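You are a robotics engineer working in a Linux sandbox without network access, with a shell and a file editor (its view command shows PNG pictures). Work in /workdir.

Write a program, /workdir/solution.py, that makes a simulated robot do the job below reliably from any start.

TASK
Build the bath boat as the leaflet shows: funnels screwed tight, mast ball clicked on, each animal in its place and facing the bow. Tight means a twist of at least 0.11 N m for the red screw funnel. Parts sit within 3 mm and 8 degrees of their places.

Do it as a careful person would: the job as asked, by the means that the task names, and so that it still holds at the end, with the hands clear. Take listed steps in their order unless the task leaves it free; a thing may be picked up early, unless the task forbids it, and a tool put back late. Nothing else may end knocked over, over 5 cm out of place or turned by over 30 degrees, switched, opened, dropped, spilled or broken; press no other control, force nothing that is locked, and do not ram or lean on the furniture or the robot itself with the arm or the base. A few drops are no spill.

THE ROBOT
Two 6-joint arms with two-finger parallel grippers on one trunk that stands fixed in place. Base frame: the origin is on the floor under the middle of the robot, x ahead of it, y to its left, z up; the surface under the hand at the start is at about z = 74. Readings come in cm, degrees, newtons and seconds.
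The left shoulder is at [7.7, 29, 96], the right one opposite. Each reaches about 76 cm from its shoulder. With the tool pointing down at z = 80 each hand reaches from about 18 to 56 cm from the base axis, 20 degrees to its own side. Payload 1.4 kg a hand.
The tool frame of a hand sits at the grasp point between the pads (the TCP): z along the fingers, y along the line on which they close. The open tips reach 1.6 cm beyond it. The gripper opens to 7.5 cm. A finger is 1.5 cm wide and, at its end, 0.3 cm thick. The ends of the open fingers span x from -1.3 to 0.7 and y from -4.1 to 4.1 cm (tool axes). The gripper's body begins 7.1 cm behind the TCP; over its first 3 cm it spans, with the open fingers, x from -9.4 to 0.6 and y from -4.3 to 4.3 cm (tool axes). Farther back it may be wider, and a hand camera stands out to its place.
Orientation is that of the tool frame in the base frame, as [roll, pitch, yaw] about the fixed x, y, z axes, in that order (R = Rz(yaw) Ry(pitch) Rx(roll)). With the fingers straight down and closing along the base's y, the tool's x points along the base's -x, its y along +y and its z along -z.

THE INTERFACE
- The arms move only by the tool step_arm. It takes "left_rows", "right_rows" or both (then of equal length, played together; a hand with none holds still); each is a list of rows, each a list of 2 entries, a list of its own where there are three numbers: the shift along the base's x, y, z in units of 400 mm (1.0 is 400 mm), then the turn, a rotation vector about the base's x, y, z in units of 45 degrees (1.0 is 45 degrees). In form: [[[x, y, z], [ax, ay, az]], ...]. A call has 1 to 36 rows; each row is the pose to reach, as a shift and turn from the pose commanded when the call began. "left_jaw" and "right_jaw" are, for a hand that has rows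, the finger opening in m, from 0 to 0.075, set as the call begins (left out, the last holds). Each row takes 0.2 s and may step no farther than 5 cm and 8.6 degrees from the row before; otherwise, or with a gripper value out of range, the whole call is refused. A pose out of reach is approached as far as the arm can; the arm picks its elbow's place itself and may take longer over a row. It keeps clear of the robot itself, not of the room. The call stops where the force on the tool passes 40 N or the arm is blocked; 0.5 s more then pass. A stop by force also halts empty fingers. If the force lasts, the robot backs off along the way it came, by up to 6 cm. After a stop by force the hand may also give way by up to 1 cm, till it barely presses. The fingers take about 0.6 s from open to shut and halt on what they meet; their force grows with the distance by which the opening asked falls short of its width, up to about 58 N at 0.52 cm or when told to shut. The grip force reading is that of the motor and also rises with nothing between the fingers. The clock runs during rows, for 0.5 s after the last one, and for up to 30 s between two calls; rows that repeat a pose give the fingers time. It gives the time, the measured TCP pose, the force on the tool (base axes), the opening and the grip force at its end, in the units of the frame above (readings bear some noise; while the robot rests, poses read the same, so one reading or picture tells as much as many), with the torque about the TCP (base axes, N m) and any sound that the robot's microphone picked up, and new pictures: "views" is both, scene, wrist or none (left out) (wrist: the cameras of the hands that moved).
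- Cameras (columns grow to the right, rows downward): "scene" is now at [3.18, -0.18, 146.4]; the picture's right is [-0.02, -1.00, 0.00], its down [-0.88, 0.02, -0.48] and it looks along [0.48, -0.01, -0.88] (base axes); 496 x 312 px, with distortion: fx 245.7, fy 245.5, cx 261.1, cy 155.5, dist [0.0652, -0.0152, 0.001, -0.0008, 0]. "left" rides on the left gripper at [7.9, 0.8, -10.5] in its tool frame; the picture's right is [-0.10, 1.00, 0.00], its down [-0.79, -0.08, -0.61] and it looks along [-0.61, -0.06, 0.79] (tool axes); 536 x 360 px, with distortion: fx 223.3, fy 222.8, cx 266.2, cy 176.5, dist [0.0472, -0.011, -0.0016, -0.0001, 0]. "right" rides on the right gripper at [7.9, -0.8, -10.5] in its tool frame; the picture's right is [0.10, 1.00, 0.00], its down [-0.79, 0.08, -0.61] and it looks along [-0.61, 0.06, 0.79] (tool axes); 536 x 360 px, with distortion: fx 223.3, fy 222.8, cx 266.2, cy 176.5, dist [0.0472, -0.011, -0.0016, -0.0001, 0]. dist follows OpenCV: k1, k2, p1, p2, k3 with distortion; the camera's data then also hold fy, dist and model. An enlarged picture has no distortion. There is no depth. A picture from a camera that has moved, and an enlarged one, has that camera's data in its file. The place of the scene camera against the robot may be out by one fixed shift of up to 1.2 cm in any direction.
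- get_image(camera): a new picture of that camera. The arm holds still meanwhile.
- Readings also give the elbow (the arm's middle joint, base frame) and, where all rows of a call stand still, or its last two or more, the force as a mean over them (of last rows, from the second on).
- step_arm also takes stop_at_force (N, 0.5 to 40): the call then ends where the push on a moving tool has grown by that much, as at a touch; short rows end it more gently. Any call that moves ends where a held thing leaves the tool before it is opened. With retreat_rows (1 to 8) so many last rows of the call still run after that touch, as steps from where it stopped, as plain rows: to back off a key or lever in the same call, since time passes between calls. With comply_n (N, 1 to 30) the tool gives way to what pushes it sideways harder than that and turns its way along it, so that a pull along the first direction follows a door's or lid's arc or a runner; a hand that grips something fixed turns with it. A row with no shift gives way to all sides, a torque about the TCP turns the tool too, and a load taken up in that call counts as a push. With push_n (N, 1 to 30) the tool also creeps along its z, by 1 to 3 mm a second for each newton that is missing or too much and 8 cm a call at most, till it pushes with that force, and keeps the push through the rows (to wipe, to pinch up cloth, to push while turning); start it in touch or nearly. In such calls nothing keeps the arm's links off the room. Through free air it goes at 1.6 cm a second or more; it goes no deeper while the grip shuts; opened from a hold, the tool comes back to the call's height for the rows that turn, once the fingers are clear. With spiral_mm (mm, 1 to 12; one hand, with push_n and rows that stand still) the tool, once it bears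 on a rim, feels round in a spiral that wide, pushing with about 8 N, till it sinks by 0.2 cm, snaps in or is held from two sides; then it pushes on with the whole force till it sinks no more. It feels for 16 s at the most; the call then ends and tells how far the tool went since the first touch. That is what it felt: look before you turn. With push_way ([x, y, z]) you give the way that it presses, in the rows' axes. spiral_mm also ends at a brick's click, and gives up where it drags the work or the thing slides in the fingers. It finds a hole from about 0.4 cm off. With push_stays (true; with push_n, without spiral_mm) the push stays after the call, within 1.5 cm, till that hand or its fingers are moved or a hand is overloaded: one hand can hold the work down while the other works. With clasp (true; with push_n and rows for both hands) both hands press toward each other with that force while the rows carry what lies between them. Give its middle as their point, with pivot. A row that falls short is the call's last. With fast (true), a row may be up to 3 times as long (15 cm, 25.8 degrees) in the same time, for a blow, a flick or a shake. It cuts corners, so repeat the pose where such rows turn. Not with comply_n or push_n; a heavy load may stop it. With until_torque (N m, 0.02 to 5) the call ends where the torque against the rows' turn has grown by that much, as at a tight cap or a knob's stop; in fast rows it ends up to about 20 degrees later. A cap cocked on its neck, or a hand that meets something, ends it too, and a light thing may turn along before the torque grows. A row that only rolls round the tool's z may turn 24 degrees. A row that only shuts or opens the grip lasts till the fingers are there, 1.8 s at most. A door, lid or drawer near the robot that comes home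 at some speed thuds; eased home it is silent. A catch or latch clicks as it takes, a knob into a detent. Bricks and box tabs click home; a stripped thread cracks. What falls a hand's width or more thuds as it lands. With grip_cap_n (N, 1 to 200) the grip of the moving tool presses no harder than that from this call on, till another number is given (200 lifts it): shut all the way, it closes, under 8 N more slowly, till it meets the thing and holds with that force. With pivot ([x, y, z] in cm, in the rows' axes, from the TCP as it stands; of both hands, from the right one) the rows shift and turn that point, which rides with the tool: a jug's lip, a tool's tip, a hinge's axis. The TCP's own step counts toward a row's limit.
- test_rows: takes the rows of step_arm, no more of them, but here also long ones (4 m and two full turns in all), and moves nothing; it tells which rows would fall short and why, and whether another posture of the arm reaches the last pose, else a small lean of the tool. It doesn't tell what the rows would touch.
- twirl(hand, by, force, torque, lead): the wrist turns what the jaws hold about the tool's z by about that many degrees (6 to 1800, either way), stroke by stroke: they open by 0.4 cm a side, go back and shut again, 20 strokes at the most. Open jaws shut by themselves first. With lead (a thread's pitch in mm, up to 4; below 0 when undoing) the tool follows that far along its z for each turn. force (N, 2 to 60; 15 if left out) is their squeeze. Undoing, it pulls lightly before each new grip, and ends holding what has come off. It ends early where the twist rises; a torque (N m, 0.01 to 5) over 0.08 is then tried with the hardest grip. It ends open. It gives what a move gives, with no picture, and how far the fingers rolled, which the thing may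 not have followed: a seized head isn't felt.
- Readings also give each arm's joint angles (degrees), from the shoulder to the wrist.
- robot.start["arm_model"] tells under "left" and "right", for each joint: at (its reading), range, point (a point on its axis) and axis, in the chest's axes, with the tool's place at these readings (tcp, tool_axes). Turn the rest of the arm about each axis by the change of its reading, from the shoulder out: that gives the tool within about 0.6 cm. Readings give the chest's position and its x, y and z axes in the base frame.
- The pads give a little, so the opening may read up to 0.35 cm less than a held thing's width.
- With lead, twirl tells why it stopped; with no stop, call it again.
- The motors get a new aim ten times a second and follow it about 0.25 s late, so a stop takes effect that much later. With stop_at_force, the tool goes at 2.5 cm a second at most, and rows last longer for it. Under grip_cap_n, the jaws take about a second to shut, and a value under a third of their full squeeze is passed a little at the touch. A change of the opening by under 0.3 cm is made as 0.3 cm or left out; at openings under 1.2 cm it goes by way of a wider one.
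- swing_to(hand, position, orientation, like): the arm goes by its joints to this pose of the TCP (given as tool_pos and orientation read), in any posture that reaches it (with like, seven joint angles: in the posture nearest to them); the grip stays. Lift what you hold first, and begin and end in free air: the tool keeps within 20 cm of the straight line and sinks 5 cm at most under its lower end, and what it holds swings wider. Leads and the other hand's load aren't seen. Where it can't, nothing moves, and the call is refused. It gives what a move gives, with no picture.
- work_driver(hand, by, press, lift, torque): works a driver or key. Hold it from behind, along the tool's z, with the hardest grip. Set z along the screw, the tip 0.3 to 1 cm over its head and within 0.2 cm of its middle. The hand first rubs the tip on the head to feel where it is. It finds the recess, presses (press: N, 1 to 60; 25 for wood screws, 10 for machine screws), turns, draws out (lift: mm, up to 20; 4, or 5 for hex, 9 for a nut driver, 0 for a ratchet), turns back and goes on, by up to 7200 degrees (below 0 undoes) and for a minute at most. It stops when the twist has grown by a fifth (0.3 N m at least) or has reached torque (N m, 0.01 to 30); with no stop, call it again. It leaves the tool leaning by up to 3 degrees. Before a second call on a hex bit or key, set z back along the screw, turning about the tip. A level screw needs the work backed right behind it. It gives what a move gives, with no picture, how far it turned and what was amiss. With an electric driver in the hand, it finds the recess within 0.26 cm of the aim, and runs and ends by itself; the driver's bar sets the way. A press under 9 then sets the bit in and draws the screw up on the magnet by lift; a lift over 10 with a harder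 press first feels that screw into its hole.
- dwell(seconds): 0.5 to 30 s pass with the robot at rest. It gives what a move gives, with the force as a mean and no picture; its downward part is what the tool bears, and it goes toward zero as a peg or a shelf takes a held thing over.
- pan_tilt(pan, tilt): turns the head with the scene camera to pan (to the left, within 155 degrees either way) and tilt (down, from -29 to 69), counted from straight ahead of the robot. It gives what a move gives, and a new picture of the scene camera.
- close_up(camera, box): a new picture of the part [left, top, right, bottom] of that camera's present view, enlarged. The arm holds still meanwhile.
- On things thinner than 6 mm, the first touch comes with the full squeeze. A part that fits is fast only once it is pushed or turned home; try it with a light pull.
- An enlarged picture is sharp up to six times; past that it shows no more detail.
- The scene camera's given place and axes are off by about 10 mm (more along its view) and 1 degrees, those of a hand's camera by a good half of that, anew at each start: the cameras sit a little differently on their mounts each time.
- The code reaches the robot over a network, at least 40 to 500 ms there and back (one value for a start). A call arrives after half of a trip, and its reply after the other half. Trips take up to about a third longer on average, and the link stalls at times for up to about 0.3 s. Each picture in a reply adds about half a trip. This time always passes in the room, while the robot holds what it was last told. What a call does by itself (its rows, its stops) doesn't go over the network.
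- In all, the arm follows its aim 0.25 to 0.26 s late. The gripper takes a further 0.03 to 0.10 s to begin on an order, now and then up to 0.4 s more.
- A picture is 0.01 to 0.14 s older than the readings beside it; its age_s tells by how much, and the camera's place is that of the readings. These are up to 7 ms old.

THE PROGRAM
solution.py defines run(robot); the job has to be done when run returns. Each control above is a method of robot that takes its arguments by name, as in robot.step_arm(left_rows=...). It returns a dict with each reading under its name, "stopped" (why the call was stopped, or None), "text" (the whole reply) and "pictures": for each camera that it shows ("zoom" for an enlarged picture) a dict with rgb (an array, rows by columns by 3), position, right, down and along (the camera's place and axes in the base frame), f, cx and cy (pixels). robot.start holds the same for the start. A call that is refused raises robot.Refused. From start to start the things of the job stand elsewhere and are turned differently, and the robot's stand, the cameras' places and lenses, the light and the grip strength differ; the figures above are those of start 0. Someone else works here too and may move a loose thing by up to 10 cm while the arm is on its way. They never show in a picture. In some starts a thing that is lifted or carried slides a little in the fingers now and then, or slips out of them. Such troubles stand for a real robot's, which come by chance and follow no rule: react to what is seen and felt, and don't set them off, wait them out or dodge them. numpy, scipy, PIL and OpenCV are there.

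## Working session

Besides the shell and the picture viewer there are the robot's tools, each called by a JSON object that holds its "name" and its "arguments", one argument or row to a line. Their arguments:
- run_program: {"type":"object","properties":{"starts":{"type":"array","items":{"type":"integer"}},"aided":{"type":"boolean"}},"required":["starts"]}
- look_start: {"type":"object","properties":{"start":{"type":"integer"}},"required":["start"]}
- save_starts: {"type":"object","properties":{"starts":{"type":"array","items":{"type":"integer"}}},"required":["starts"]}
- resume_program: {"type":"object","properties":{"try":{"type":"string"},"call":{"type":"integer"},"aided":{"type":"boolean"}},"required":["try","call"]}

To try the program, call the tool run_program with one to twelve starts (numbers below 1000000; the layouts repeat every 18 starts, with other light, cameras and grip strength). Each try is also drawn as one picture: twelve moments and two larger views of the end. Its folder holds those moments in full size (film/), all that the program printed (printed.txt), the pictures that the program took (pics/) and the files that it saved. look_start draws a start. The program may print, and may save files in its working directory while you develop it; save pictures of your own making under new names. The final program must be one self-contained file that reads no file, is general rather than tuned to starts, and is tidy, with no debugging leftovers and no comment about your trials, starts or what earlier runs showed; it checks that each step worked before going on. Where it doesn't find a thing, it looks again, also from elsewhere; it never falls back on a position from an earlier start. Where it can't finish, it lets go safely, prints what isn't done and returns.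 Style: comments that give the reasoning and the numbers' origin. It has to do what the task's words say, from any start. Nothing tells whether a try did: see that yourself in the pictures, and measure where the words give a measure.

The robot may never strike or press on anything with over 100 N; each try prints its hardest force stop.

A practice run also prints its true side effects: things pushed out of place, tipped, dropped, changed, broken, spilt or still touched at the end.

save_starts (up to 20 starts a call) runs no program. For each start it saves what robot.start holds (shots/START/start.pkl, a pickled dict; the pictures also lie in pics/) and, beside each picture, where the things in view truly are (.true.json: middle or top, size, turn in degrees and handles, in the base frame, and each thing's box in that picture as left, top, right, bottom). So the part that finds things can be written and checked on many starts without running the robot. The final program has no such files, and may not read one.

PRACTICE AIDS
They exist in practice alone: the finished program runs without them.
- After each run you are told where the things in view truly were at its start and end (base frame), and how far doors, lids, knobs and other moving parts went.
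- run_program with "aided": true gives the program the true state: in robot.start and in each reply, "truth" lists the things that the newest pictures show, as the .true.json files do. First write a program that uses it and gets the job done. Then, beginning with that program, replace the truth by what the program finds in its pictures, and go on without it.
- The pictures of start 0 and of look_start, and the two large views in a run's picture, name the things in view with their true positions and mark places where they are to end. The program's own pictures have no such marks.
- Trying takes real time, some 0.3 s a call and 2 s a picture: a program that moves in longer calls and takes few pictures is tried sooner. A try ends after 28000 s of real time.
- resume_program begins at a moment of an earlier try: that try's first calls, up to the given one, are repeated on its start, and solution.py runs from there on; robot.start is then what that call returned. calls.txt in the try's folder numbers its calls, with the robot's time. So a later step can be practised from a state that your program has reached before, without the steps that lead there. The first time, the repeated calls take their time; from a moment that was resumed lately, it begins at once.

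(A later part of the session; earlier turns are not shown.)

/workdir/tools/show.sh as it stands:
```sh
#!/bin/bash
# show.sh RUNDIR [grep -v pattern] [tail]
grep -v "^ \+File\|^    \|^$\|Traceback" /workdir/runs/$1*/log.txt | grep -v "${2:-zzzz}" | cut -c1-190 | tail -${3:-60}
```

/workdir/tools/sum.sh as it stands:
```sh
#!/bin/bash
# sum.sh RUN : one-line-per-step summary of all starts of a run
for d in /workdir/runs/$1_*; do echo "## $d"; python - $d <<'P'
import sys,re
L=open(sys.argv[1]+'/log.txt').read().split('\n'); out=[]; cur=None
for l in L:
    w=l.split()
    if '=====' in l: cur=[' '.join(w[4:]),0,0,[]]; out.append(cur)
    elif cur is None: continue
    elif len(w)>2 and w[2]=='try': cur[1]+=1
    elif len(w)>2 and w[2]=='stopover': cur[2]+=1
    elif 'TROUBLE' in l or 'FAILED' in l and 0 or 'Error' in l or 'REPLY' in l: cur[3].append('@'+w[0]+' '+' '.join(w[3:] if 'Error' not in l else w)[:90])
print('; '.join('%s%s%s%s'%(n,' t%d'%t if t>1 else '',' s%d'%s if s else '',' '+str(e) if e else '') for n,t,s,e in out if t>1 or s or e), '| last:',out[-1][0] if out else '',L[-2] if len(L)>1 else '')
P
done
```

```bash
cd /workdir; tools/sum.sh 026; tools/show.sh 026_start23 zzz 75
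```

```text
## /workdir/runs/026_start23
ballast t8 ["@254 the ballast doesn't go down"]; cabin s1 ["@338 the cabin isn't in the fingers"]; buoy ['@538 the left arm has no clear way', '@544 the left arm has no clear way', '@550 the left arm has no clear way', '@556 the left arm has no clear way', '@562 the left arm has no clear way']; ball ['@670 heard: snap']; giraffe body s1; lion body t19 s3 ['@809 the lion body has shifted too far in the fingers', "@852 the lion body doesn't keep still", "@925 the lion body doesn't go down", "@1008 the lion body doesn't find its place", "@1067 the lion body doesn't go down", "@1111 the lion body doesn't go down"] | last: lion body 1111 1879 end, real 1845 s
## /workdir/runs/026_start24
hull s1 ['@113 the hull is out of reach']; ballast t4 s2; roof t2; buoy ['@494 the left arm has no clear way']; ball t6 ['@670 heard: snap']; lion body t5 s1; fox body s4; lion head s1; fox head t5 s2 ["@1118 the fox head isn't in the fingers", '@1162 the fox head has shifted too far in the fingers', "@1218 the fox head isn't in the fingers", "@1257 the fox head isn't in the fingers", "@1315 the fox head isn't in the fingers"] | last: fox head 1365 2058 end, real 1923 s
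1051 1792 load lion body 0.55 [ 0.01  0.02 -0.01] [-0.2  0.1 -0.1]
1051 1792 measure lion body [-0.04  0.04  0.32] 0.34 0.39 ['0.50', '0.59', '0.59'] drift [ 0.11 -0.2  -0.44] [-0.14  0.18 -0.21]
1052 1798 down lion body [0.16 0.15 0.3 ] 0.50 -0.14
1056 1798 attempt lion body 0.52 [-0.   -0.01  0.02] [0.1 0.1 0.2]
1056 1798 attempt lion body 0.46 [ 0.18 -0.03 -0.2 ] [1.2 1.2 2.6]
1056 1798 attempt lion body 0.48 [ 0.35 -0.09 -0.35] [2.6 2.4 3.1]
1056 1798 attempt lion body 0.51 [ 0.8   0.19 -0.97] [-1.5  2.6  5.9]
1056 1798 attempt lion body 0.48 [ 0.17  0.04 -0.12] [0.8 1.8 3.9]
1056 1798 attempt lion body 0.53 [ 1.29  0.03 -1.11] [-1.5 13.6 -0.8]
1056 1798 attempt lion body 0.40 [-1.36 -0.3  -0.33] [  5.3 -24.    5. ]
1056 1798 attempt lion body 0.55 [ 0.26  0.04 -0.32] [ -8.8   1.3 -19.9]
1056 1798 attempt lion body 0.45 [-0.    0.01  0.07] [ 7.9  0.3 21.1]
1056 1798 load lion body 0.52 [-0.   -0.01  0.02] [0.1 0.1 0.2]
1056 1798 measure lion body [0.17 0.21 0.24] 0.29 -0.44 ['0.55', '0.55', '0.50'] drift [ 0.14 -0.14 -0.46] [-0.17  0.21 -0.24]
1057 1804 down lion body [ 0.2  -0.05  0.2 ] 0.69 0.31
1061 1804 attempt lion body 0.55 [ 0.01 -0.    0.01] [0.1 0.3 0.3]
1061 1804 attempt lion body 0.51 [-0.02 -0.01  0.09] [0.2 0.5 1.8]
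1061 1804 attempt lion body 0.51 [-0.01 -0.02  0.04] [-1.1  0.3 -2.7]
1061 1804 attempt lion body 0.52 [ 0.9   0.03 -0.99] [-0.7  6.  -0.9]
1061 1804 attempt lion body 0.56 [-0.08 -0.02  0.14] [0.1 0.  1.1]
1061 1804 attempt lion body 0.19 [ 1.67 -0.17 -0.58] [ 2.6 27.9  2.9]
1061 1804 attempt lion body 0.35 [-1.36 -0.09 -0.34] [  2.2 -23.8   2.1]
1061 1804 attempt lion body 0.50 [-0.02 -0.02  0.09] [ -7.7   0.7 -18.4]
1061 1804 attempt lion body 0.41 [0.16 0.   0.04] [ 7.3  2.9 17.9]
1061 1804 load lion body 0.55 [ 0.01 -0.    0.01] [0.1 0.3 0.3]
1061 1804 measure lion body [ 0.13 -0.11  0.32] 0.72 -0.51 ['0.55', '0.60', '0.56'] drift [ 0.11 -0.12 -0.36] [-0.16  0.18 -0.25]
1062 1810 down lion body [ 0.22 -0.06  0.33] 0.79 0.13
1066 1810 attempt lion body 0.57 [-0.01  0.01  0.02] [0.  0.  0.3]
1066 1810 attempt lion body 0.53 [-0.14 -0.01  0.11] [ 0.8 -1.1  2.4]
1066 1810 attempt lion body 0.49 [-0.07 -0.04  0.09] [-0.5 -0.2 -2.9]
1066 1810 attempt lion body 0.46 [ 1.01  0.04 -0.99] [-1.3  8.  -1.3]
1066 1810 attempt lion body 0.49 [ 0.2  -0.02 -0.25] [-0.1  1.1 -1.5]
1066 1810 attempt lion body 0.30 [ 1.88  0.14 -1.25] [-3.5 23.7 -0.8]
1066 1810 attempt lion body 0.43 [-1.39 -0.18 -0.32] [  3.1 -24.1   0.2]
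1066 1810 attempt lion body 0.44 [-0.08 -0.03  0.14] [ -5.7   0.2 -15. ]
1066 1810 attempt lion body 0.51 [-0.03 -0.01  0.1 ] [ 6.2  0.4 15.8]
1066 1810 load lion body 0.57 [-0.01  0.01  0.02] [0.  0.  0.3]
1066 1810 measure lion body [ 0.2  -0.09  0.37] 0.84 -0.52 ['0.57', '0.58', '0.47'] drift [ 0.1  -0.12 -0.32] [-0.16  0.16 -0.26]
1067 1816 TROUBLE the lion body doesn't go down
1074 1835 observer right -1.59 [ 40.   9. 115.  58.  -2. -48.]
1080 1844 load lion body 0.76 [ 0.04  0.02 -0.03] [-0.3  0.5 -0.3]
1080 1844 measure lion body [-0.23 -0.19  1.78] 1.17 0.38 ['0.74', '0.54', '0.65'] drift [ 0.06 -0.15 -0.45] [0.02 0.02 0.01]
1085 1849 load lion body 0.79 [ 0.01  0.01 -0.01] [-0.2 -0.  -0.3]
1085 1849 measure lion body [0.03 0.08 1.67] 0.34 0.65 ['0.79', '0.55', '0.72'] drift [ 0.15 -0.16 -0.46] [ 0.   -0.01 -0.01]
1086 1854 try lion body 0 [0.08 0.02 0.42] 0.56 -0.03 entry 1.00 aside [0. 0.] [0. 0.]
1090 1854 attempt lion body 0.61 [ 0.01 -0.   -0.01] [-0.  -0.  -0.2]
1090 1854 attempt lion body 0.61 [ 0.19  0.03 -0.19] [-1.3  1.3 -2.2]
1090 1854 attempt lion body 0.55 [ 0.18  0.05 -0.13] [-1.6  1.8 -2.4]
1090 1854 load lion body 0.69 [ 0.21  0.05 -0.19] [-1.6  1.7 -2.1]
1090 1854 measure lion body [-0.2   0.15  0.52] 1.16 3.02 ['0.64', '0.46', '0.55'] drift [ 0.16 -0.17 -0.47] [-0.02  0.09 -0.09]
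1091 1858 down lion body [-0.05  0.3   0.38] 0.36 0.66
1095 1858 attempt lion body 0.63 [ 0.01 -0.04 -0.02] [0.7 0.  0.5]
1095 1858 attempt lion body 0.63 [-0.   -0.03 -0.02] [ 0.6 -0.3  0.7]
1095 1858 attempt lion body 0.65 [-0.21 -0.04  0.16] [ 1.2 -2.1  1.7]
1095 1858 attempt lion body 0.56 [ 0.55  0.05 -0.39] [-0.2  6.4  1.3]
1095 1858 attempt lion body 0.56 [-1.22  0.29  0.4 ] [ -3.7 -16.    0.5]
1095 1858 attempt lion body 0.61 [ 0.    0.01 -0.04] [ -7.7  -0.4 -16.7]
1095 1858 load lion body 0.63 [ 0.01 -0.04 -0.02] [0.7 0.  0.5]
1095 1858 measure lion body [0.11 0.13 0.37] 0.39 -0.40 ['0.68', '0.54', '0.70'] drift [ 0.1  -0.26 -0.48] [ 0.01  0.18 -0.13]
1096 1864 down lion body [ 0.26 -0.03  0.36] 0.79 0.23
1100 1864 attempt lion body 0.58 [-0.03  0.01  0.01] [-0.1 -0.3  0.2]
1100 1864 attempt lion body 0.63 [-0.04  0.01  0.03] [ 0.2 -0.3  1.1]
1100 1864 attempt lion body 0.62 [-0.13  0.    0.09] [ 1.3 -1.5  3.1]
1100 1864 load lion body 0.67 [-0.07  0.02  0.06] [-0.8 -0.5 -1.2]
1100 1864 measure lion body [0.28 0.04 0.37] 1.27 0.73 ['0.65', '0.57', '0.63'] drift [ 0.14 -0.27 -0.47] [-0.01  0.18 -0.18]
1101 1869 down lion body [ 0.18 -0.09  0.33] 0.66 0.24
1105 1869 load lion body 0.74 [0.01 0.03 0.  ] [-0.6  0.1 -0.4]
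1105 1869 measure lion body [ 0.15 -0.05  0.33] 0.62 1.12 ['0.72', '0.59', '0.65'] drift [ 0.17 -0.28 -0.48] [-0.02  0.17 -0.21]
1106 1874 down lion body [0.29 0.11 0.35] 0.96 0.24
1110 1874 load lion body 0.75 [-0.02  0.    0.01] [ 0.1 -0.2  0.3]
1110 1874 measure lion body [0.3  0.1  0.35] 1.57 -0.18 ['0.72', '0.47', '0.61'] drift [ 0.23 -0.26 -0.47] [-0.02  0.12 -0.21]
1111 1879 TROUBLE the lion body doesn't go down
1111 1879 FAILED lion body the lion body doesn't go down
<run_path>.Trouble: the lion body doesn't go down
1111 1879 end, real 1845 s
```

```bash
cd /workdir && tools/show.sh 026_start23 "attempt\|load " 400 | sed -n 1,150p | cut -c1-170
```

```text
   0    0 ===== 0 setup
   7   10 survey [('hull', array([50.2,  3.2])), ('deck', array([35.7,  5.8]))] hull 0.47; deck 0.50 MISSING ['wheel', 'ballast', 'cabin', 'roof', 'funnel', 'mast', 'buoy
  40   10 survey [] wheel 0.60; cabin 0.08; roof 0.47; buoy 0.50; fox body 0.69; fox head 0.60; lion head 0.57; giraffe head 0.66; buoy 0.43 MISSING ['cabin']
  48   48 mount left [ 0.1  -0.09 -1.01] [-0.1  0.2 -0.2] 0.53
  48   48 mount left [ 0.1  -0.09 -1.02] [-0.1  0.2 -0.2] 0.53
  48   48 mount left [ 0.1  -0.09 -1.01] [-0.1  0.2 -0.2] 0.53
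  67   91 landmark left deck 0.58 492
  77  112 mount right [-0.08  0.19  0.11] [-0.1  0.4  0.1] 0.61
  77  112 mount right [-0.08  0.19  0.11] [-0.1  0.4  0.1] 0.61
  77  112 mount right [-0.08  0.19  0.11] [-0.1  0.4  0.1] 0.61
  98  160 adjust [0.1 0.5 0.4 0.1 0.1 0.2 0.3 0.1 0.1 0.1 0.1 0.2 0.1 0.3] [ 0.04  0.13 -0.02  0.67  0.81 -2.98  0.04  0.05 -0.67  0.27 -0.11  0.34 -0.28] [ 0.18  0.03  0
  98  160 head [-0.21 -0.73  1.55] [-0.3 -0.6  0. ] 0.94 0.93
 100  160 survey []  MISSING ['cabin']
 112  160 survey []  MISSING []
 112  160 CHECKPOINT 1 call 112
 112  160 ===== 1 hull
 116  178 refind deck 0.82 [-0.07  0.1   0.  ] [-0.   0.   0.1] 0.00
 120  187 grip deck right 0.04 tilt 0.00 miss [ 0.1  -0.02  0.06] width 0.45 0.42 [ 56.  60.  48.  75.  -1. -35.]
 128  205 refind hull 0.85 [ 0.01 -0.06 -0.  ] [0.  0.  0.1] 0.00
 132  215 grip hull left 0.46 tilt 20.00 miss [-0.25  0.05 -0.13] width 1.00 0.92 [-26.  53.  48.  58.   1.   7.]
 145  235 confirm hull [-0.05  0.11  0.  ] 0.00 0.26 0.92
 158  259 confirm deck [-0.27  0.16  0.  ] 0.02 0.26 0.82
 158  259 CHECKPOINT 2 call 158
 158  259 ===== 2 wheel
 164  273 refind wheel 0.84 [-0.    0.18  0.  ] [0.  0.  0.3] 0.01
 168  282 grip wheel left 3.55 tilt 0.01 miss [-0.01  0.02 -0.02] width 5.00 4.93 [ 14.  28. 104.  48.  -1. -45.]
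 174  295 observer right -1.15 [ 38.  46.  57.  76.  -7. -54.]
 180  305 measure wheel [ 0.02 -0.13  2.48] 0.55 0.31 ['0.75', '0.74'] drift [-0.07 -0.   -0.12] [ 0.07  0.   -0.03]
 185  310 measure wheel [0.09 0.08 2.53] 0.08 -0.04 ['0.75', '0.74'] drift [-0.02 -0.01 -0.07] [ 0.05 -0.02 -0.06]
 186  315 try wheel 0 [-0.02  0.04  1.11] 0.25 0.06 entry 1.72 aside [0. 0.] [0. 0.]
 190  315 measure wheel [-0.01  0.07  1.11] 0.41 -0.02 ['0.67', '0.66'] drift [-0.03  0.02 -0.08] [ 0.04 -0.   -0.11]
 191  318 down wheel [-0.11  0.01  0.57] 0.21 0.08
 197  322 locate wheel [-16.84  -0.11   1.15] y-0.1 l3.2 0.48 hull 0.73 [33.78  2.92 74.  ] y-89.8 l0.0
 197  322 locate wheel [-17.26  -0.12   1.22] y-0.2 l14.5 0.54 hull 0.74 [33.78  2.91 74.  ] y-89.8 l0.0
 197  322 locate wheel [-17.51  -0.1    1.33] y-0.2 l21.2 0.46 hull 0.73 [33.79  2.91 74.  ] y-89.8 l0.0
 197  322 locate wheel [-16.24  -0.09   1.32] y0.1 l15.0 0.40 hull 0.75 [33.8  2.9 74. ] y-89.8 l0.0
 197  322 confirm wheel [ 0.07 -0.11  0.1 ] 0.00 -0.18 0.54
 198  332 CHECKPOINT 3 call 198
 198  332 ===== 3 ballast
 204  343 refind ballast 0.98 [-0.05  0.05 -0.  ] [-0.  -0.  -0.3] 0.00
 208  352 grip ballast left 2.79 tilt 12.00 miss [ 0.01 -0.03  0.01] width 2.20 2.18 [  3.  33. 107.  45.  10. -61.]
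 215  368 observer right inf None
 217  368 measure ballast [-0.07 -0.04  1.42] 1.53 0.39 ['0.67', '0.83'] drift [ 0.07 -0.04 -0.18]
 220  372 measure ballast [-0.08 -0.05  1.23] 0.16 0.04 ['0.67', '0.83'] drift [ 0.1  -0.07 -0.17]
 221  375 try ballast 0 [0.22 0.04 0.75] 0.53 -0.11 entry 0.80 aside [0. 0.] [0. 0.]
 223  375 measure ballast [ 0.16 -0.01  0.77] 0.43 -0.36 ['0.67', '0.82'] drift [ 0.06 -0.01 -0.15]
 224  379 try ballast 1 [0.12 0.01 0.76] 0.46 -0.14 entry 0.80 aside [-0.05  0.  ] [-0.  0.]
 226  379 measure ballast [0.12 0.02 0.76] 0.73 0.01 ['0.66', '0.84'] drift [ 0.06 -0.01 -0.15]
 227  382 try ballast 2 [0.2  0.06 0.78] 0.42 -0.39 entry 0.80 aside [-0.08 -0.  ] [ 0. -0.]
 229  382 measure ballast [0.14 0.04 0.79] 0.50 -0.23 ['0.69', '0.83'] drift [ 0.03  0.04 -0.15]
 230  386 try ballast 3 [0.01 0.06 0.78] 0.58 -0.27 entry 0.80 aside [-0.12 -0.01] [0.02 0.02]
 232  386 measure ballast [0.18 0.07 0.78] 0.62 -0.01 ['0.71', '0.83'] drift [ 0.04 -0.01 -0.15]
 233  390 try ballast 4 [-0.06 -0.08  0.35] 0.40 -0.03 entry 0.80 aside [-0.17 -0.03] [-0.04 -0.01]
 235  390 measure ballast [-0.65  0.15  0.85] 2.58 0.74 ['0.64', '0.74'] drift [ 0.04  0.17 -0.26]
 236  394 try ballast 5 [-0.07 -0.15  1.1 ] 0.69 -0.43 entry 0.80 aside [-0.07 -0.07] [ 0.04 -0.03]
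 238  394 measure ballast [0.28 0.01 0.49] 6.57 0.03 ['0.71', '0.83'] drift [ 0.1   0.15 -0.12]
 239  397 try ballast 6 [-0.06  0.    0.49] 0.20 -0.15 entry 0.80 aside [-0.14 -0.08] [-0.02  0.06]
 241  397 measure ballast [0.17 0.12 0.45] 0.54 0.13 ['0.90', '0.81'] drift [ 0.12  0.07 -0.14]
 242  400 down ballast [0.16 0.19 0.4 ] 0.54 -0.07
 244  400 measure ballast [0.19 0.12 0.44] 0.64 -0.13 ['0.88', '0.80'] drift [ 0.12  0.05 -0.1 ]
 245  403 down ballast [0.22 0.02 0.43] 0.36 -0.22
 247  403 measure ballast [0.2  0.11 0.4 ] 0.35 -0.01 ['0.89', '0.81'] drift [ 0.13  0.05 -0.12]
 248  407 down ballast [0.21 0.11 0.34] 0.60 -0.14
 250  407 measure ballast [0.21 0.11 0.37] 0.51 -0.20 ['0.91', '0.81'] drift [ 0.12  0.08 -0.08]
 251  411 down ballast [0.16 0.13 0.37] 0.37 -0.29
 253  411 measure ballast [0.2  0.09 0.37] 0.60 -0.38 ['0.92', '0.78'] drift [ 0.12  0.1  -0.09]
 254  414 TROUBLE the ballast doesn't go down
 260  422 observer right inf None
 262  422 measure ballast [0.21 0.23 1.86] 3.15 0.70 ['0.72', '0.80'] drift [ 0.18  0.08 -0.19]
 265  426 measure ballast [0.03 0.15 1.7 ] 1.57 0.18 ['0.63', '0.78'] drift [ 0.16  0.02 -0.13]
 268  430 measure ballast [0.02 0.02 1.49] 0.56 0.08 ['0.76', '0.80'] drift [ 0.14  0.04 -0.15]
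 269  434 try ballast 0 [ 0.13 -0.01  0.31] 0.27 -0.12 entry 0.80 aside [0. 0.] [0. 0.]
 271  434 measure ballast [0.2  0.01 0.3 ] 0.41 -0.45 ['0.75', '0.76'] drift [ 0.17  0.02 -0.15]
 272  436 down ballast [0.12 0.19 0.26] 0.71 0.19
 274  436 measure ballast [0.24 0.   0.26] 0.59 -0.60 ['0.80', '0.80'] drift [ 0.11  0.04 -0.14]
 275  440 down ballast [ 0.26 -0.18  0.2 ] 0.38 -0.20
 279  444 locate ballast [ 1.61 -0.1   0.32] y-1.1 l13.4 0.65 hull 0.80 [33.26  2.91 74.  ] y-92.0 l0.0
 279  444 locate ballast [ 1.36 -0.06  0.48] y-0.1 l0.2 0.79 hull 0.77 [33.26  2.92 74.  ] y-92.0 l0.0
 279  444 confirm ballast [-0.14 -0.06  0.03] 0.18 -0.10 0.79
 279  444 CHECKPOINT 4 call 279
 279  444 ===== 4 deck
 286  463 refind deck 0.83 [ 0.08 -0.1   0.  ] [-0.   0.  -0.2] 0.03
 290  471 grip deck right 0.21 tilt 9.97 miss [-0.01 -0.03 -0.26] width 0.45 0.42 [ 36.  57.  53.  65.  -8. -37.]
 296  482 observer left -0.96 [ -9. -12. 124.  66.  18.  87.]
 302  491 measure deck [ 0.23 -0.29  8.22] 1.30 0.32 ['0.66', '0.67'] drift [ 0.05 -0.01 -0.07] [-0.   -0.06  0.03]
 307  498 measure deck [0.02 0.08 8.56] 0.18 0.27 ['0.68', '0.71'] drift [ 0.1  -0.03 -0.05] [-0.04 -0.04  0.01]
 308  502 try deck 0 [ 0.04 -0.02  7.03] 0.33 -0.04 entry 7.80 aside [0. 0.] [0. 0.]
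 312  502 measure deck [ 0.02 -0.03  7.01] 0.37 -0.24 ['0.65', '0.71'] drift [ 0.13 -0.04 -0.07] [-0.05 -0.05  0.02]
 313  511 down deck [-0.03 -0.05 -0.02] 0.16 -0.27
 319  514 locate deck [ 0.01 -0.13  4.47] y-0.5 l0.4 0.74 hull 0.83 [33.15  2.92 74.  ] y-92.3 l0.0
 319  514 confirm deck [ 0.01 -0.07 -0.04] 0.39 -0.47 0.74
 320  523 CHECKPOINT 5 call 320
 320  523 ===== 5 cabin
 327  538 refind cabin 0.74 [ 0.17 -0.01 -0.  ] [ 0.  -0.  -0.1] 0.01
 331  548 grip cabin left 9.68 tilt 30.00 miss [ 0.93 -0.31  0.98] width 6.21 5.46 [-7. 79. 11. 69. 22. 48.]
 334  550 stopover cabin [35.17 33.   74.  ] y0.0 l0.0 inf 0.86
 338  562 TROUBLE the cabin isn't in the fingers
 345  582 survey []  MISSING ['cabin']
 356  582 survey []  MISSING []
 362  599 refind cabin 0.92 [ 0.07 -0.01 -0.  ] [ 0.  -0.  -0.1] 0.01
 366  608 grip cabin left 6.44 tilt 30.00 miss [-0.23  0.01 -0.26] width 6.21 5.25 [-9. 67. 35. 50. 14. 29.]
 372  619 observer right -1.41 [  34.   41.   62.   81.   -4. -109.]
 379  630 measure cabin [-0.19 -0.13  7.21] 0.78 0.34 ['0.80', '0.74', '0.78'] drift [ 0.03  0.05 -0.1 ] [ 0.09 -0.02  0.02]
 384  635 measure cabin [ 0.03 -0.07  7.2 ] 0.17 0.09 ['0.82', '0.76', '0.76'] drift [ 0.09  0.02 -0.02] [ 0.09 -0.02 -0.02]
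 385  640 try cabin 0 [-0.02 -0.02  5.7 ] 0.16 -0.10 entry 6.40 aside [0. 0.] [0. 0.]
 389  640 measure cabin [-0.03 -0.01  5.7 ] 0.20 0.02 ['0.81', '0.77', '0.81'] drift [ 0.11  0.02 -0.02] [ 0.09 -0.04 -0.05]
 390  647 down cabin [ 0.01  0.13 -0.05] 0.25 0.07
 396  651 locate cabin [-7.48  0.01  5.89] y-0.1 l0.2 0.69 hull 0.72 [33.17  2.87 74.  ] y-92.2 l0.0
 396  651 locate cabin [-7.48  0.01  5.9 ] y-0.1 l0.2 0.69 hull 0.71 [33.17  2.88 74.  ] y-92.2 l0.0
 396  651 locate cabin [-7.14  0.05 12.  ] y-0.3 l4.5 0.10 hull 0.33 [33.18  2.87 74.  ] y-92.2 l0.0
 396  651 confirm cabin [ 0.02  0.01 -0.01] 0.18 -0.08 0.69
 398  663 CHECKPOINT 6 call 398
 398  663 ===== 6 roof
 404  672 refind roof 0.90 [-0.01 -0.08 -0.  ] [ 0.  -0.   0.1] 0.01
 408  680 grip roof left 1.47 tilt 0.01 miss [0.03 0.05 0.1 ] width 5.80 5.73 [ -3.  65.  41.  73.  -1. 100.]
 414  691 observer right -2.47 [ 28.  26.  83.  74.  -8. -94.]
 421  702 measure roof [-0.05  0.05  3.1 ] 0.76 0.60 ['0.66', '0.45', '0.73'] drift [-0.06 -0.03 -0.15] [0.02 0.08 0.04]
 426  707 measure roof [0.02 0.05 3.19] 0.19 0.08 ['0.65', '0.35', '0.76'] drift [-0.03 -0.04 -0.09] [-0.    0.04  0.  ]
 427  712 try roof 0 [-0.02  0.03  1.69] 0.13 -0.12 entry 2.40 aside [0. 0.] [0. 0.]
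 431  712 measure roof [-0.02  0.03  1.63] 0.60 -0.28 ['0.71', '0.29', '0.74'] drift [-0.04 -0.01 -0.07] [-0.01  0.01 -0.02]
 432  717 down roof [-0.03 -0.01 -0.02] 0.29 0.12
 438  720 locate roof [-7.55 -0.04  9.93] y-0.4 l1.2 0.81 hull 0.55 [33.12  2.92 74.  ] y-92.1 l0.0
 438  720 confirm roof [-0.05 -0.04  0.03] 1.17 -0.43 0.81
 440  731 CHECKPOINT 7 call 440
 440  731 ===== 7 funnel
 440  731 ===== 8 funnel
 440  731 ===== 9 mast
 446  746 refind mast 0.92 [-0.14  0.06  0.  ] [-0.  0.  0.] 0.03
 450  756 grip mast right 0.00 tilt 0.03 miss [ 0.11  0.01 -0.01] width 1.00 0.88 [ 13.  23. 103.  58.  -1.   0.]
 456  766 observer left -0.75 [-32.   3. 117.  64.  -2.  29.]
 462  774 measure mast [-0.14 -0.03  1.68] 0.62 0.00 ['0.84', '0.90', '0.60'] drift [ 0.05  0.1  -0.06] [-0.01 -0.05 -0.01]
 467  779 measure mast [0.01 0.02 2.  ] 0.34 0.00 ['0.84', '0.89', '0.61'] drift [-0.    0.12 -0.05] [-0.01 -0.01 -0.03]
 468  784 try mast 0 [-0.07  0.08  0.5 ] 0.39 0.00 entry 1.00 aside [0. 0.] [0. 0.]
 472  784 measure mast [-0.08  0.06  0.48] 0.28 0.00 ['0.89', '0.83', '0.63'] drift [-0.03  0.13 -0.06] [-0.06 -0.01 -0.05]
 473  788 down mast [-0.06  0.12  0.02] 0.24 0.00
 479  793 locate mast [4.85 0.07 0.45] y-0.1 l0.1 0.83 hull 0.68 [32.95  2.96 74.  ] y-91.9 l0.0
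 479  793 confirm mast [0.05 0.07 0.05] 0.15 0.00 0.83
 480  800 CHECKPOINT 10 call 480
 480  800 ===== 10 buoy
 485  810 refind buoy 0.72 [ 0.01 -0.17  0.  ] [0. 0. 0.] 0.00
 489  819 grip buoy right 2.37 tilt 12.00 miss [-0.1   0.09  0.16] width 3.75 3.55 [ 21.  70.  35.  76.  11. -97.]
 495  830 observer left -0.61 [-23.  37.  57.  86.  13.  95.]
 502  840 measure buoy [-0.19 -0.11 11.76] 0.34 0.00 ['0.84', '0.92', '0.80', '0.39'] drift [ 0.02  0.03 -0.18] [-0.   -0.03 -0.04]
 507  845 measure buoy [ 0.03 -0.07 11.86] 0.64 0.00 ['0.79', '0.83', '0.79', '0.46'] drift [ 0.02  0.1  -0.09] [-0.01 -0.03 -0.1 ]
 508  850 try buoy 0 [ 0.   -0.03 10.53] 0.20 0.00 entry 11.10 aside [0. 0.] [0. 0.]
 512  850 measure buoy [ 0.02 -0.01 10.54] 0.37 0.00 ['0.81', '0.74', '0.79', '0.44'] drift [ 0.05  0.11 -0.08] [-0.03 -0.04 -0.15]
 513  859 down buoy [ 0.01 -0.07  0.15] 0.40 0.00
 519  863 locate buoy [ 0.06 -0.04  1.59] y-1.5 l0.4 0.71 hull 0.41 [33.11  2.9  74.  ] y-92.2 l0.0
 519  863 confirm buoy [ 0.06 -0.04 -0.01] 0.39 0.00 0.71
 521  873 CHECKPOINT 11 call 521
```

```bash
cd /workdir && for d in runs/024_* runs/025_* runs/026_*; do echo $d $(tail -1 $d/log.txt) pics $(ls $d/pics | grep -c png); done; nproc; tools/show.sh 026_start23 "attempt\|load " 400 | sed -n 151,235p | cut -c1-170
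```

```text
runs/024_start18 739 1149 end, real 1041 s pics 381
runs/024_start19 793 1103 end, real 1048 s pics 391
runs/024_start21 841 1287 end, real 1157 s pics 436
runs/024_start23 745 1173 end, real 1058 s pics 394
runs/024_start24 822 1132 end, real 1049 s pics 400
runs/024_start26 802 1100 end, real 1106 s pics 417
runs/024_start28 811 1224 end, real 1189 s pics 415
runs/024_start32 675 1073 end, real 955 s pics 350
runs/025_start19 694 969 end, real 904 s pics 337
runs/025_start23 633 1055 end, real 895 s pics 320
runs/025_start24 610 885 end, real 800 s pics 295
runs/025_start26 614 910 end, real 840 s pics 301
runs/025_start28 572 910 end, real 796 s pics 282
runs/025_start32 596 1006 end, real 900 s pics 296
runs/026_start23 1111 1879 end, real 1845 s pics 617
runs/026_start24 1365 2058 end, real 1923 s pics 680
2
 521  873 ===== 11 buoy
 527  882 refind buoy 0.73 [ 0.04 -0.21  0.  ] [ 0.  0. -0.] 0.00
 531  891 grip buoy right 3.61 tilt 12.00 miss [ 0.01  0.01 -0.01] width 3.75 3.47 [   8.   66.   42.   70.   10. -110.]
 538  910 observer left -2.14 [-78.  12.  72.  93. -14. -78.]
 538  910 TROUBLE the left arm has no clear way
 544  918 observer left -2.15 [-85.  15.  73.  83. -18. -61.]
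 544  918 TROUBLE the left arm has no clear way
 550  926 observer left -2.21 [-69.  12.  75.  92.  -5. -81.]
 550  926 TROUBLE the left arm has no clear way
 556  935 observer left -2.19 [-71.  13.  75.  92.  -1. -96.]
 556  935 TROUBLE the left arm has no clear way
 562  943 observer left -2.31 [-71.  10.  78.  87. -12. -73.]
 562  943 TROUBLE the left arm has no clear way
 568  951 observer left -2.12 [-77.  -2.  91.  88. -15. -79.]
 575  963 measure buoy [ 0.18  0.03 10.51] 3.41 0.00 ['0.78', '0.85', '0.82', '0.49'] drift [-0.04  0.1  -0.03] [-0.05  0.06 -0.17]
 580  968 measure buoy [ 0.04  0.03 10.87] 0.32 0.00 ['0.83', '0.85', '0.80', '0.56'] drift [-0.04  0.11 -0.04] [-0.04  0.1  -0.23]
 581  972 try buoy 0 [-0.09  0.07  9.34] 0.14 0.00 entry 9.90 aside [0. 0.] [0. 0.]
 585  972 measure buoy [-0.1   0.05  9.33] 0.85 0.00 ['0.75', '0.88', '0.82', '0.56'] drift [-0.    0.11 -0.05] [-0.06  0.13 -0.26]
 586  981 down buoy [-0.23 -0.07  0.02] 0.19 0.00
 592  984 locate buoy [-0.15 -0.07  2.81] y0.3 l1.0 0.76 hull 0.39 [33.09  3.08 74.  ] y-92.8 l0.0
 592  984 confirm buoy [-0.15 -0.07  0.01] 1.00 0.00 0.76
 593  992 CHECKPOINT 12 call 593
 593  992 ===== 12 pennant
 598 1001 refind pennant 0.81 [ 0.02 -0.22  0.  ] [-0.   0.  -0.6] 0.01
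 602 1011 grip pennant right 1.18 tilt 10.00 miss [ 0.14 -0.01  0.09] width 1.50 1.41 [-12.  32. 102.  39.   4.  27.]
 608 1022 observer left -2.11 [-64.  -9. 100.  76. -11. -40.]
 614 1030 measure pennant [-0.08  0.17  5.02] 1.24 -0.40 ['0.81', '0.89', '0.78', '0.61'] drift [-0.11  0.03 -0.17] [-0.07  0.04 -0.15]
 619 1035 measure pennant [-0.02 -0.08  4.97] 0.05 -0.29 ['0.76', '0.86', '0.75', '0.58'] drift [-0.07  0.04 -0.07] [-0.1   0.02 -0.17]
 620 1040 try pennant 0 [-0.04  0.02  3.6 ] 0.24 0.22 entry 4.20 aside [0. 0.] [0. 0.]
 624 1040 measure pennant [-0.    0.05  3.66] 0.46 0.11 ['0.83', '0.92', '0.76', '0.63'] drift [-0.    0.01 -0.03] [-0.11  0.02 -0.15]
 625 1046 down pennant [-0.14  0.06  0.03] 0.28 0.20
 631 1050 locate pennant [-0.02  0.04  8.52] y-0.1 l0.1 0.91 hull 0.57 [32.97  2.84 74.  ] y-92.2 l0.0
 631 1050 confirm pennant [-0.02  0.04  0.02] 0.09 -0.09 0.91
 632 1058 CHECKPOINT 13 call 632
 632 1058 ===== 13 ball
 638 1071 refind ball 0.71 [0.02 0.22 0.  ] [-0.  0.  0.] 0.00
 642 1080 grip ball left 0.82 tilt 10.00 miss [-0.05  0.02  0.  ] width 2.15 2.01 [ 7. 45. 78. 46. -2. -5.]
 648 1092 observer right -2.20 [ 11.  15.  79.  88. -17. -87.]
 654 1101 measure ball [ 0.09 -0.09  1.85] 3.50 0.00 ['0.59', '0.79', '0.81', '0.76'] drift [-0.13 -0.09 -0.1 ] [-0.04  0.05 -0.11]
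 659 1106 measure ball [0.08 0.07 1.64] 0.84 0.00 ['0.51', '0.81', '0.83', '0.79'] drift [-0.1  -0.06 -0.08] [-0.05  0.09 -0.18]
 660 1112 try ball 0 [ 0.03 -0.05  0.57] 0.06 0.00 entry 1.05 aside [0. 0.] [0. 0.]
 664 1112 measure ball [-0.07 -0.03  0.57] 0.60 0.00 ['0.55', '0.72', '0.81', '0.75'] drift [-0.08 -0.05 -0.09] [-0.05  0.1  -0.22]
 666 1118 press 4 [0.2 0.2 2.6] [-0.21 -0.11  0.07] 1.42 0.00 [ 0.   0.6  0.2  0.  -0.   0. ]
 667 1119 press 8 [ 1.5 -0.5  5. ] [-0.09  0.05 -0.1 ] 1.11 0.00 [ 0.1  0.7  0.3 -0.6 -0.   0.1]
 668 1120 press 12 [-1.6  2.2  7.6] [-0.05  0.08 -0.23] 1.12 0.00 [ 0.1  0.9  0.3 -0.7  0.1  0.2]
 669 1122 press 16 [-2.4  2.1 10.9] [-0.11 -0.03 -0.32] 1.44 0.00 [ 0.1  1.   0.5 -0.6  0.1  0.2]
 670 1123   REPLY heard: snap
 670 1123 press 20 [-1.2  1.6 14.8] [ 0.04 -0.   -0.42] 1.27 0.00 [ 0.   1.1  0.4 -0.9  0.2  0.1]
 675 1125 measure ball [ 0.13  0.06 -0.06] 1.45 0.00 ['0.47', '0.69', '0.82', '0.66'] drift [-0.05 -0.03 -0.12] [-0.05  0.1  -0.23]
 681 1132 locate ball [ 0.01  0.03 11.48] y1.0 l0.6 0.79 hull 0.62 [32.98  2.97 74.  ] y-92.1 l0.0
 681 1132 confirm ball [ 0.01  0.03 -0.17] 0.63 0.00 0.79
 682 1141 CHECKPOINT 14 call 682
 682 1141 ===== 14 giraffe body
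 687 1151 refind giraffe body 0.77 [ 0.37 -0.15 -0.  ] [-0.  -0.   1.7] 0.00
 691 1161 grip giraffe body left 2.76 tilt 45.00 miss [-0.04  0.06 -0.  ] width 2.80 2.64 [-24.  74.  30.  30.   3.   6.]
 694 1163 stopover giraffe body [45.17 27.   74.  ] y15.0 l0.0 inf 3.00
 696 1174 observer right inf None
 704 1185 confirm giraffe body [ 0.61 -0.   -0.  ] 0.01 -1.38 0.82
 708 1194 refind giraffe body 0.88 [-0.62 -0.2   0.  ] [ 0.  -0.  -0.4] 0.02
 712 1204 grip giraffe body left 1.88 tilt 0.02 miss [0.27 0.   0.18] width 2.80 2.69 [-6. 49. 69. 61. -1. 14.]
 718 1217 observer right -1.95 [   9.   45.   65.   76.  -12. -105.]
 725 1229 measure giraffe body [-0.04 -0.21  1.72] 0.76 0.23 ['0.68', '0.95', '0.98'] drift [-0.07 -0.06 -0.19] [0.02 0.17 0.04]
 730 1234 measure giraffe body [ 0.07 -0.02  1.74] 0.36 -0.11 ['0.73', '0.94', '0.97'] drift [-0.07 -0.15 -0.14] [-0.01  0.24 -0.02]
 731 1238 try giraffe body 0 [ 0.03 -0.01  0.48] 0.06 -0.10 entry 1.00 aside [0. 0.] [0. 0.]
 735 1238 measure giraffe body [-0.02  0.03  0.47] 0.81 -0.11 ['0.52', '0.88', '0.83'] drift [-0.04 -0.13 -0.14] [-0.03  0.15 -0.04]
 736 1243 down giraffe body [-0.14  0.04 -0.14] 0.59 0.10
 742 1248 locate giraffe body [9.46 0.04 0.24] y0.5 l2.3 0.61 hull 0.72 [33.01  2.95 74.  ] y-91.3 l0.0
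 742 1248 locate giraffe body [ 9.66 -0.06  0.39] y0.4 l0.4 0.77 hull 0.74 [33.01  2.95 74.  ] y-91.2 l0.0
 742 1248 confirm giraffe body [-0.04 -0.06 -0.01] 0.40 0.39 0.77
 743 1259 CHECKPOINT 15 call 743
 743 1259 ===== 15 lion body
 750 1278 refind lion body 0.91 [-0.11 -0.25  0.  ] [-0.   0.   8.7] 0.01
 754 1287 grip lion body right 5.16 tilt 21.99 miss [ 0.06 -0.09  0.09] width 2.80 2.65 [-14.  71.  33.  93. -18.  50.]
 757 1290 stopover lion body [ 32.67 -33.    74.  ] y75.0 l0.0 inf 5.27
 759 1298 observer left inf None
 767 1308 confirm lion body [ 0.17 -0.1   0.  ] 0.00 -1.78 0.91
 771 1315 refind lion body 0.89 [-0.03 -0.08  0.  ] [-0.  0. 11.] 0.01
 775 1325 grip lion body right 4.95 tilt 22.00 miss [-0.05  0.1  -0.05] width 2.80 2.64 [-6. 50. 76. 79. -1.  2.]
 778 1327 stopover lion body [ 32.67 -27.    74.  ] y0.0 l0.0 inf 5.21
 780 1334 observer left inf None
 788 1344 confirm lion body [0.16 0.1  0.  ] 0.01 -0.78 0.89
 792 1351 refind lion body 0.89 [-0.06 -0.02  0.  ] [-0.  0.  8.] 0.01
 796 1360 grip lion body right 4.95 tilt 22.00 miss [-0.08  0.    0.05] width 2.80 2.65 [ 6. 50. 76. 79. -1.  1.]
 803 1376 observer left -0.70 [-23.  -2. 122.  57.   1.  30.]
 809 1385 measure lion body [0.13 0.18 1.44] 3.56 -7.24 ['0.58', '0.82', '0.67'] drift [ 0.   -0.1  -0.15] [-0.04 -0.06  0.02]
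```

```bash
cd /workdir && tools/show.sh 026_start23 "attempt\|load " 400 | sed -n 236,290p | cut -c1-170; cat tools/v.py; ls runs/026_start23/fits | grep "^110\|^07[5-9]"; python tools/v.py runs/026_start23 1105_measure 1110_measure
```

```text
 809 1385 TROUBLE the lion body has shifted too far in the fingers
 812 1392 stopover lion body [47.67 -3.   74.  ] y15.0 l0.0 inf 4.63
 816 1416 observer left -2.80 [-23.  43.  69.  68.  -5.  87.]
 830 1436 confirm lion body [0.09 0.28 0.  ] 0.01 0.12 0.93
 837 1463 refind lion body 0.85 [-0.06 -0.09  0.   -0.    0.    0.66] 0.01
 842 1477 refind lion body 0.87 [-0.07 -0.01  0.    0.    0.    0.65] 0.00
 847 1490 refind lion body 0.81 [0.12 0.04 0.  ] [-0.  0. 33.] 0.01
 852 1504 refind lion body 0.89 [-0.14 -0.03  0.  ] [  0.   -0.  -19.3] 0.00
 852 1504 TROUBLE the lion body doesn't keep still
 859 1521 refind lion body 0.87 [ 0.13 -0.    0.  ] [ -0.    0.  -23.9] 0.00
 863 1529 refind lion body 0.74 [ 0.02 -0.   -0.  ] [-0.   0.  25.4] 0.01
 867 1539 grip lion body left 7.90 tilt 20.01 miss [-0.02  0.02  0.02] width 0.85 0.70 [-37.  61.  39.  63.  12.  39.]
 873 1552 observer right -1.52 [ 36.   0. 123.  56.  -6. -57.]
 879 1561 measure lion body [ 0.01 -0.03  1.53] 1.82 4.21 ['0.77', '0.55', '0.78'] drift [-0.01  0.06 -0.08] [ 0.02 -0.05 -0.01]
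 884 1566 measure lion body [0.14 0.11 1.74] 0.50 -1.57 ['0.83', '0.50', '0.79'] drift [ 0.06  0.06 -0.02] [ 0.01 -0.06 -0.01]
 889 1571 measure lion body [-0.02  0.04  1.64] 0.33 0.14 ['0.77', '0.54', '0.80'] drift [ 0.1   0.05 -0.03] [-0.01 -0.12 -0.04]
 890 1576 try lion body 0 [ 0.02 -0.1   0.73] 0.11 0.01 entry 1.00 aside [0. 0.] [0. 0.]
 894 1576 measure lion body [0.37 0.21 0.35] 0.10 0.04 ['0.71', '0.58', '0.81'] drift [ 0.23  0.12 -0.42] [-0.12  0.1  -0.  ]
 895 1581 try lion body 1 [-0.16 -0.1   0.38] 0.12 0.28 entry 1.00 aside [-0.1  -0.06] [-0.  0.]
 899 1581 measure lion body [-0.27 -0.11  0.42] 1.40 0.62 ['0.71', '0.58', '0.76'] drift [ 0.23  0.1  -0.44] [-0.11  0.11 -0.01]
 900 1586 try lion body 2 [ 0.01 -0.1   0.42] 0.07 0.00 entry 1.00 aside [-0.02 -0.03] [ 0. -0.]
 904 1586 measure lion body [-0.   -0.07  0.4 ] 0.65 0.70 ['0.74', '0.59', '0.76'] drift [ 0.26  0.09 -0.45] [-0.13  0.11 -0.03]
 905 1590 down lion body [-0.03  0.09  0.38] 0.51 0.37
 909 1590 measure lion body [ 0.03 -0.03  0.37] 1.09 1.94 ['0.60', '0.59', '0.71'] drift [ 0.2  -0.01 -0.45] [-0.09  0.12 -0.03]
 910 1595 down lion body [0.2  0.04 0.39] 0.48 -0.07
 914 1595 measure lion body [0.1  0.11 0.37] 1.81 -0.71 ['0.72', '0.37', '0.81'] drift [ 0.28  0.01 -0.46] [-0.12  0.07 -0.08]
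 915 1600 down lion body [-0.12 -0.15  0.34] 0.38 0.40
 919 1600 measure lion body [-0.05 -0.15  0.27] 0.38 -0.10 ['0.81', '0.50', '0.73'] drift [ 0.31 -0.06 -0.51] [-0.11  0.08 -0.1 ]
 920 1605 down lion body [0.25 0.06 0.27] 0.77 0.09
 924 1605 measure lion body [0.28 0.04 0.24] 1.01 -0.29 ['0.67', '0.45', '0.76'] drift [ 0.32 -0.12 -0.51] [-0.11  0.07 -0.14]
 925 1610 TROUBLE the lion body doesn't go down
 932 1628 observer right -1.58 [ 35.   2. 114.  58. -10. -44.]
 938 1637 measure lion body [-1.48 -0.1   2.3 ] 9.44 -5.81 ['0.47', '0.67', '0.76'] drift [ 0.11 -0.21 -0.83] [ 0.03  0.08 -0.05]
 943 1643 measure lion body [0.46 0.03 1.97] 7.47 2.36 ['0.35', '0.67', '0.69'] drift [ 0.19 -0.31 -0.47] [ 0.03  0.03 -0.11]
 948 1650 measure lion body [-0.01  0.1   1.82] 0.72 -0.04 ['0.34', '0.69', '0.64'] drift [ 0.21 -0.24 -0.51] [-0.01 -0.02 -0.15]
 949 1656 try lion body 0 [0.1  0.14 0.91] 0.40 -0.29 entry 1.00 aside [0. 0.] [0. 0.]
 953 1656 measure lion body [0.15 0.23 0.92] 1.13 0.07 ['0.32', '0.68', '0.64'] drift [ 0.26 -0.27 -0.49] [ 0.    0.01 -0.21]
 954 1663 try lion body 1 [0.02 0.12 0.95] 0.33 -0.11 entry 1.00 aside [-0.04 -0.07] [-0.  0.]
 958 1663 measure lion body [-0.44  0.02  0.97] 5.08 -2.53 ['0.27', '0.69', '0.61'] drift [ 0.22 -0.23 -0.52] [-0.03  0.03 -0.24]
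 959 1669 try lion body 2 [0.12 0.18 0.85] 0.21 0.15 entry 1.00 aside [ 0.06 -0.07] [ 0. -0.]
 963 1669 measure lion body [0.23 0.29 0.95] 2.12 0.91 ['0.30', '0.63', '0.67'] drift [ 0.23 -0.18 -0.41] [-0.02  0.   -0.27]
 964 1676 try lion body 3 [-0.01  0.06  1.03] 0.57 0.07 entry 1.00 aside [-0.01 -0.16] [0.02 0.02]
 968 1676 measure lion body [0.25 0.16 1.01] 3.22 5.27 ['0.30', '0.65', '0.68'] drift [ 0.25 -0.14 -0.43] [-0.03  0.04 -0.3 ]
 969 1682 try lion body 4 [-0.04  0.03  0.99] 0.44 -0.06 entry 1.00 aside [-0.08 -0.2 ] [-0.04 -0.01]
 973 1682 measure lion body [-0.08 -0.29  0.93] 2.39 -2.88 ['0.23', '0.60', '0.74'] drift [ 0.19 -0.15 -0.51] [-0.04  0.04 -0.33]
 974 1688 try lion body 5 [ 0.01 -0.    0.94] 0.36 0.11 entry 1.00 aside [-0.07 -0.11] [ 0.04 -0.03]
 978 1688 measure lion body [0.04 0.3  0.98] 1.98 1.78 ['0.29', '0.66', '0.69'] drift [ 0.22 -0.17 -0.51] [-0.05  0.04 -0.34]
 979 1695 try lion body 6 [-0.06 -0.02  0.96] 0.23 0.25 entry 1.00 aside [-0.07 -0.21] [-0.02  0.06]
 983 1695 measure lion body [-0.1  -0.19  0.94] 0.99 0.85 ['0.28', '0.69', '0.61'] drift [ 0.21 -0.21 -0.52] [-0.04  0.02 -0.34]
 984 1701 try lion body 7 [-0.05 -0.16  0.96] 0.23 -0.08 entry 1.00 aside [-0.04 -0.14] [-0.03 -0.06]
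 988 1701 measure lion body [-0.56 -0.15  0.89] 6.99 -6.79 ['0.33', '0.68', '0.69'] drift [ 0.21 -0.24 -0.55] [-0.04  0.01 -0.34]
 989 1707 try lion body 8 [ 0.15 -0.02  0.82] 0.16 0.27 entry 1.00 aside [ 0.06 -0.11] [0.07 0.03]
 993 1707 measure lion body [0.78 0.02 0.95] 7.45 3.88 ['0.66', '0.63', '0.55'] drift [ 0.18 -0.28 -0.45] [-0.   -0.01 -0.34]
 994 1713 try lion body 9 [-0.02  0.15  0.42] 0.40 0.11 entry 1.00 aside [-0.04 -0.11] [-0.07  0.03]
 998 1713 measure lion body [-0.6   0.15  0.39] 5.40 -1.10 ['0.32', '0.68', '0.59'] drift [ 0.22 -0.21 -0.52] [-0.04  0.   -0.34]
# v.py RUN name1 name2 ... : stack overlay pictures into pics/a.png
import cv2,numpy as np,glob,sys
d=glob.glob('/workdir/runs/%s*'%sys.argv[1])[0] if '/' not in sys.argv[1] else sys.argv[1]
ims=[cv2.imread(sorted(glob.glob(f'{d}/fits/*{n}*')+glob.glob(f'{d}/pics/{n}*.png')+glob.glob(f'{d}/film/{n}*.png'))[-1]) for n in sys.argv[2:]]
rows=[[]]
for i in ims:
    if sum(x.shape[1] for x in rows[-1])+i.shape[1]>1620: rows.append([])
    rows[-1].append(i)
rows=[np.hstack([np.pad(x,((0,max(y.shape[0] for y in r)-x.shape[0]),(0,0),(0,0))) for x in r]) for r in rows if r]
w=max(r.shape[1] for r in rows)
cv2.imwrite('/workdir/pics/a.png',np.vstack([np.pad(r,((0,0),(0,w-r.shape[1]),(0,0))) for r in rows]))
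0757_attempt0.40.jpg
0757_attempt0.46.jpg
0757_attempt0.48.jpg
0757_attempt0.50.jpg
0757_attempt0.52.jpg
0757_attempt0.54.jpg
0757_attempt0.55.jpg
0761_attempt0.49.jpg
0761_attempt0.50.jpg
0761_attempt0.53.jpg
0761_attempt0.54.jpg
0761_attempt0.55.jpg
0761_attempt0.56.jpg
0761_attempt0.57.jpg
0761_attempt0.58.jpg
0761_attempt0.59.jpg
0778_attempt0.57.jpg
0778_attempt0.60.jpg
0778_attempt0.62.jpg
0782_attempt0.52.jpg
0782_attempt0.55.jpg
0782_attempt0.56.jpg
0782_attempt0.57.jpg
0782_attempt0.59.jpg
0782_attempt0.61.jpg
0799_attempt0.49.jpg
0799_attempt0.53.jpg
0799_attempt0.54.jpg
0799_attempt0.57.jpg
0799_attempt0.58.jpg
0799_attempt0.59.jpg
1100_attempt0.58.jpg
1100_attempt0.62.jpg
1100_attempt0.63.jpg
1100_measure.jpg
1105_measure.jpg
```

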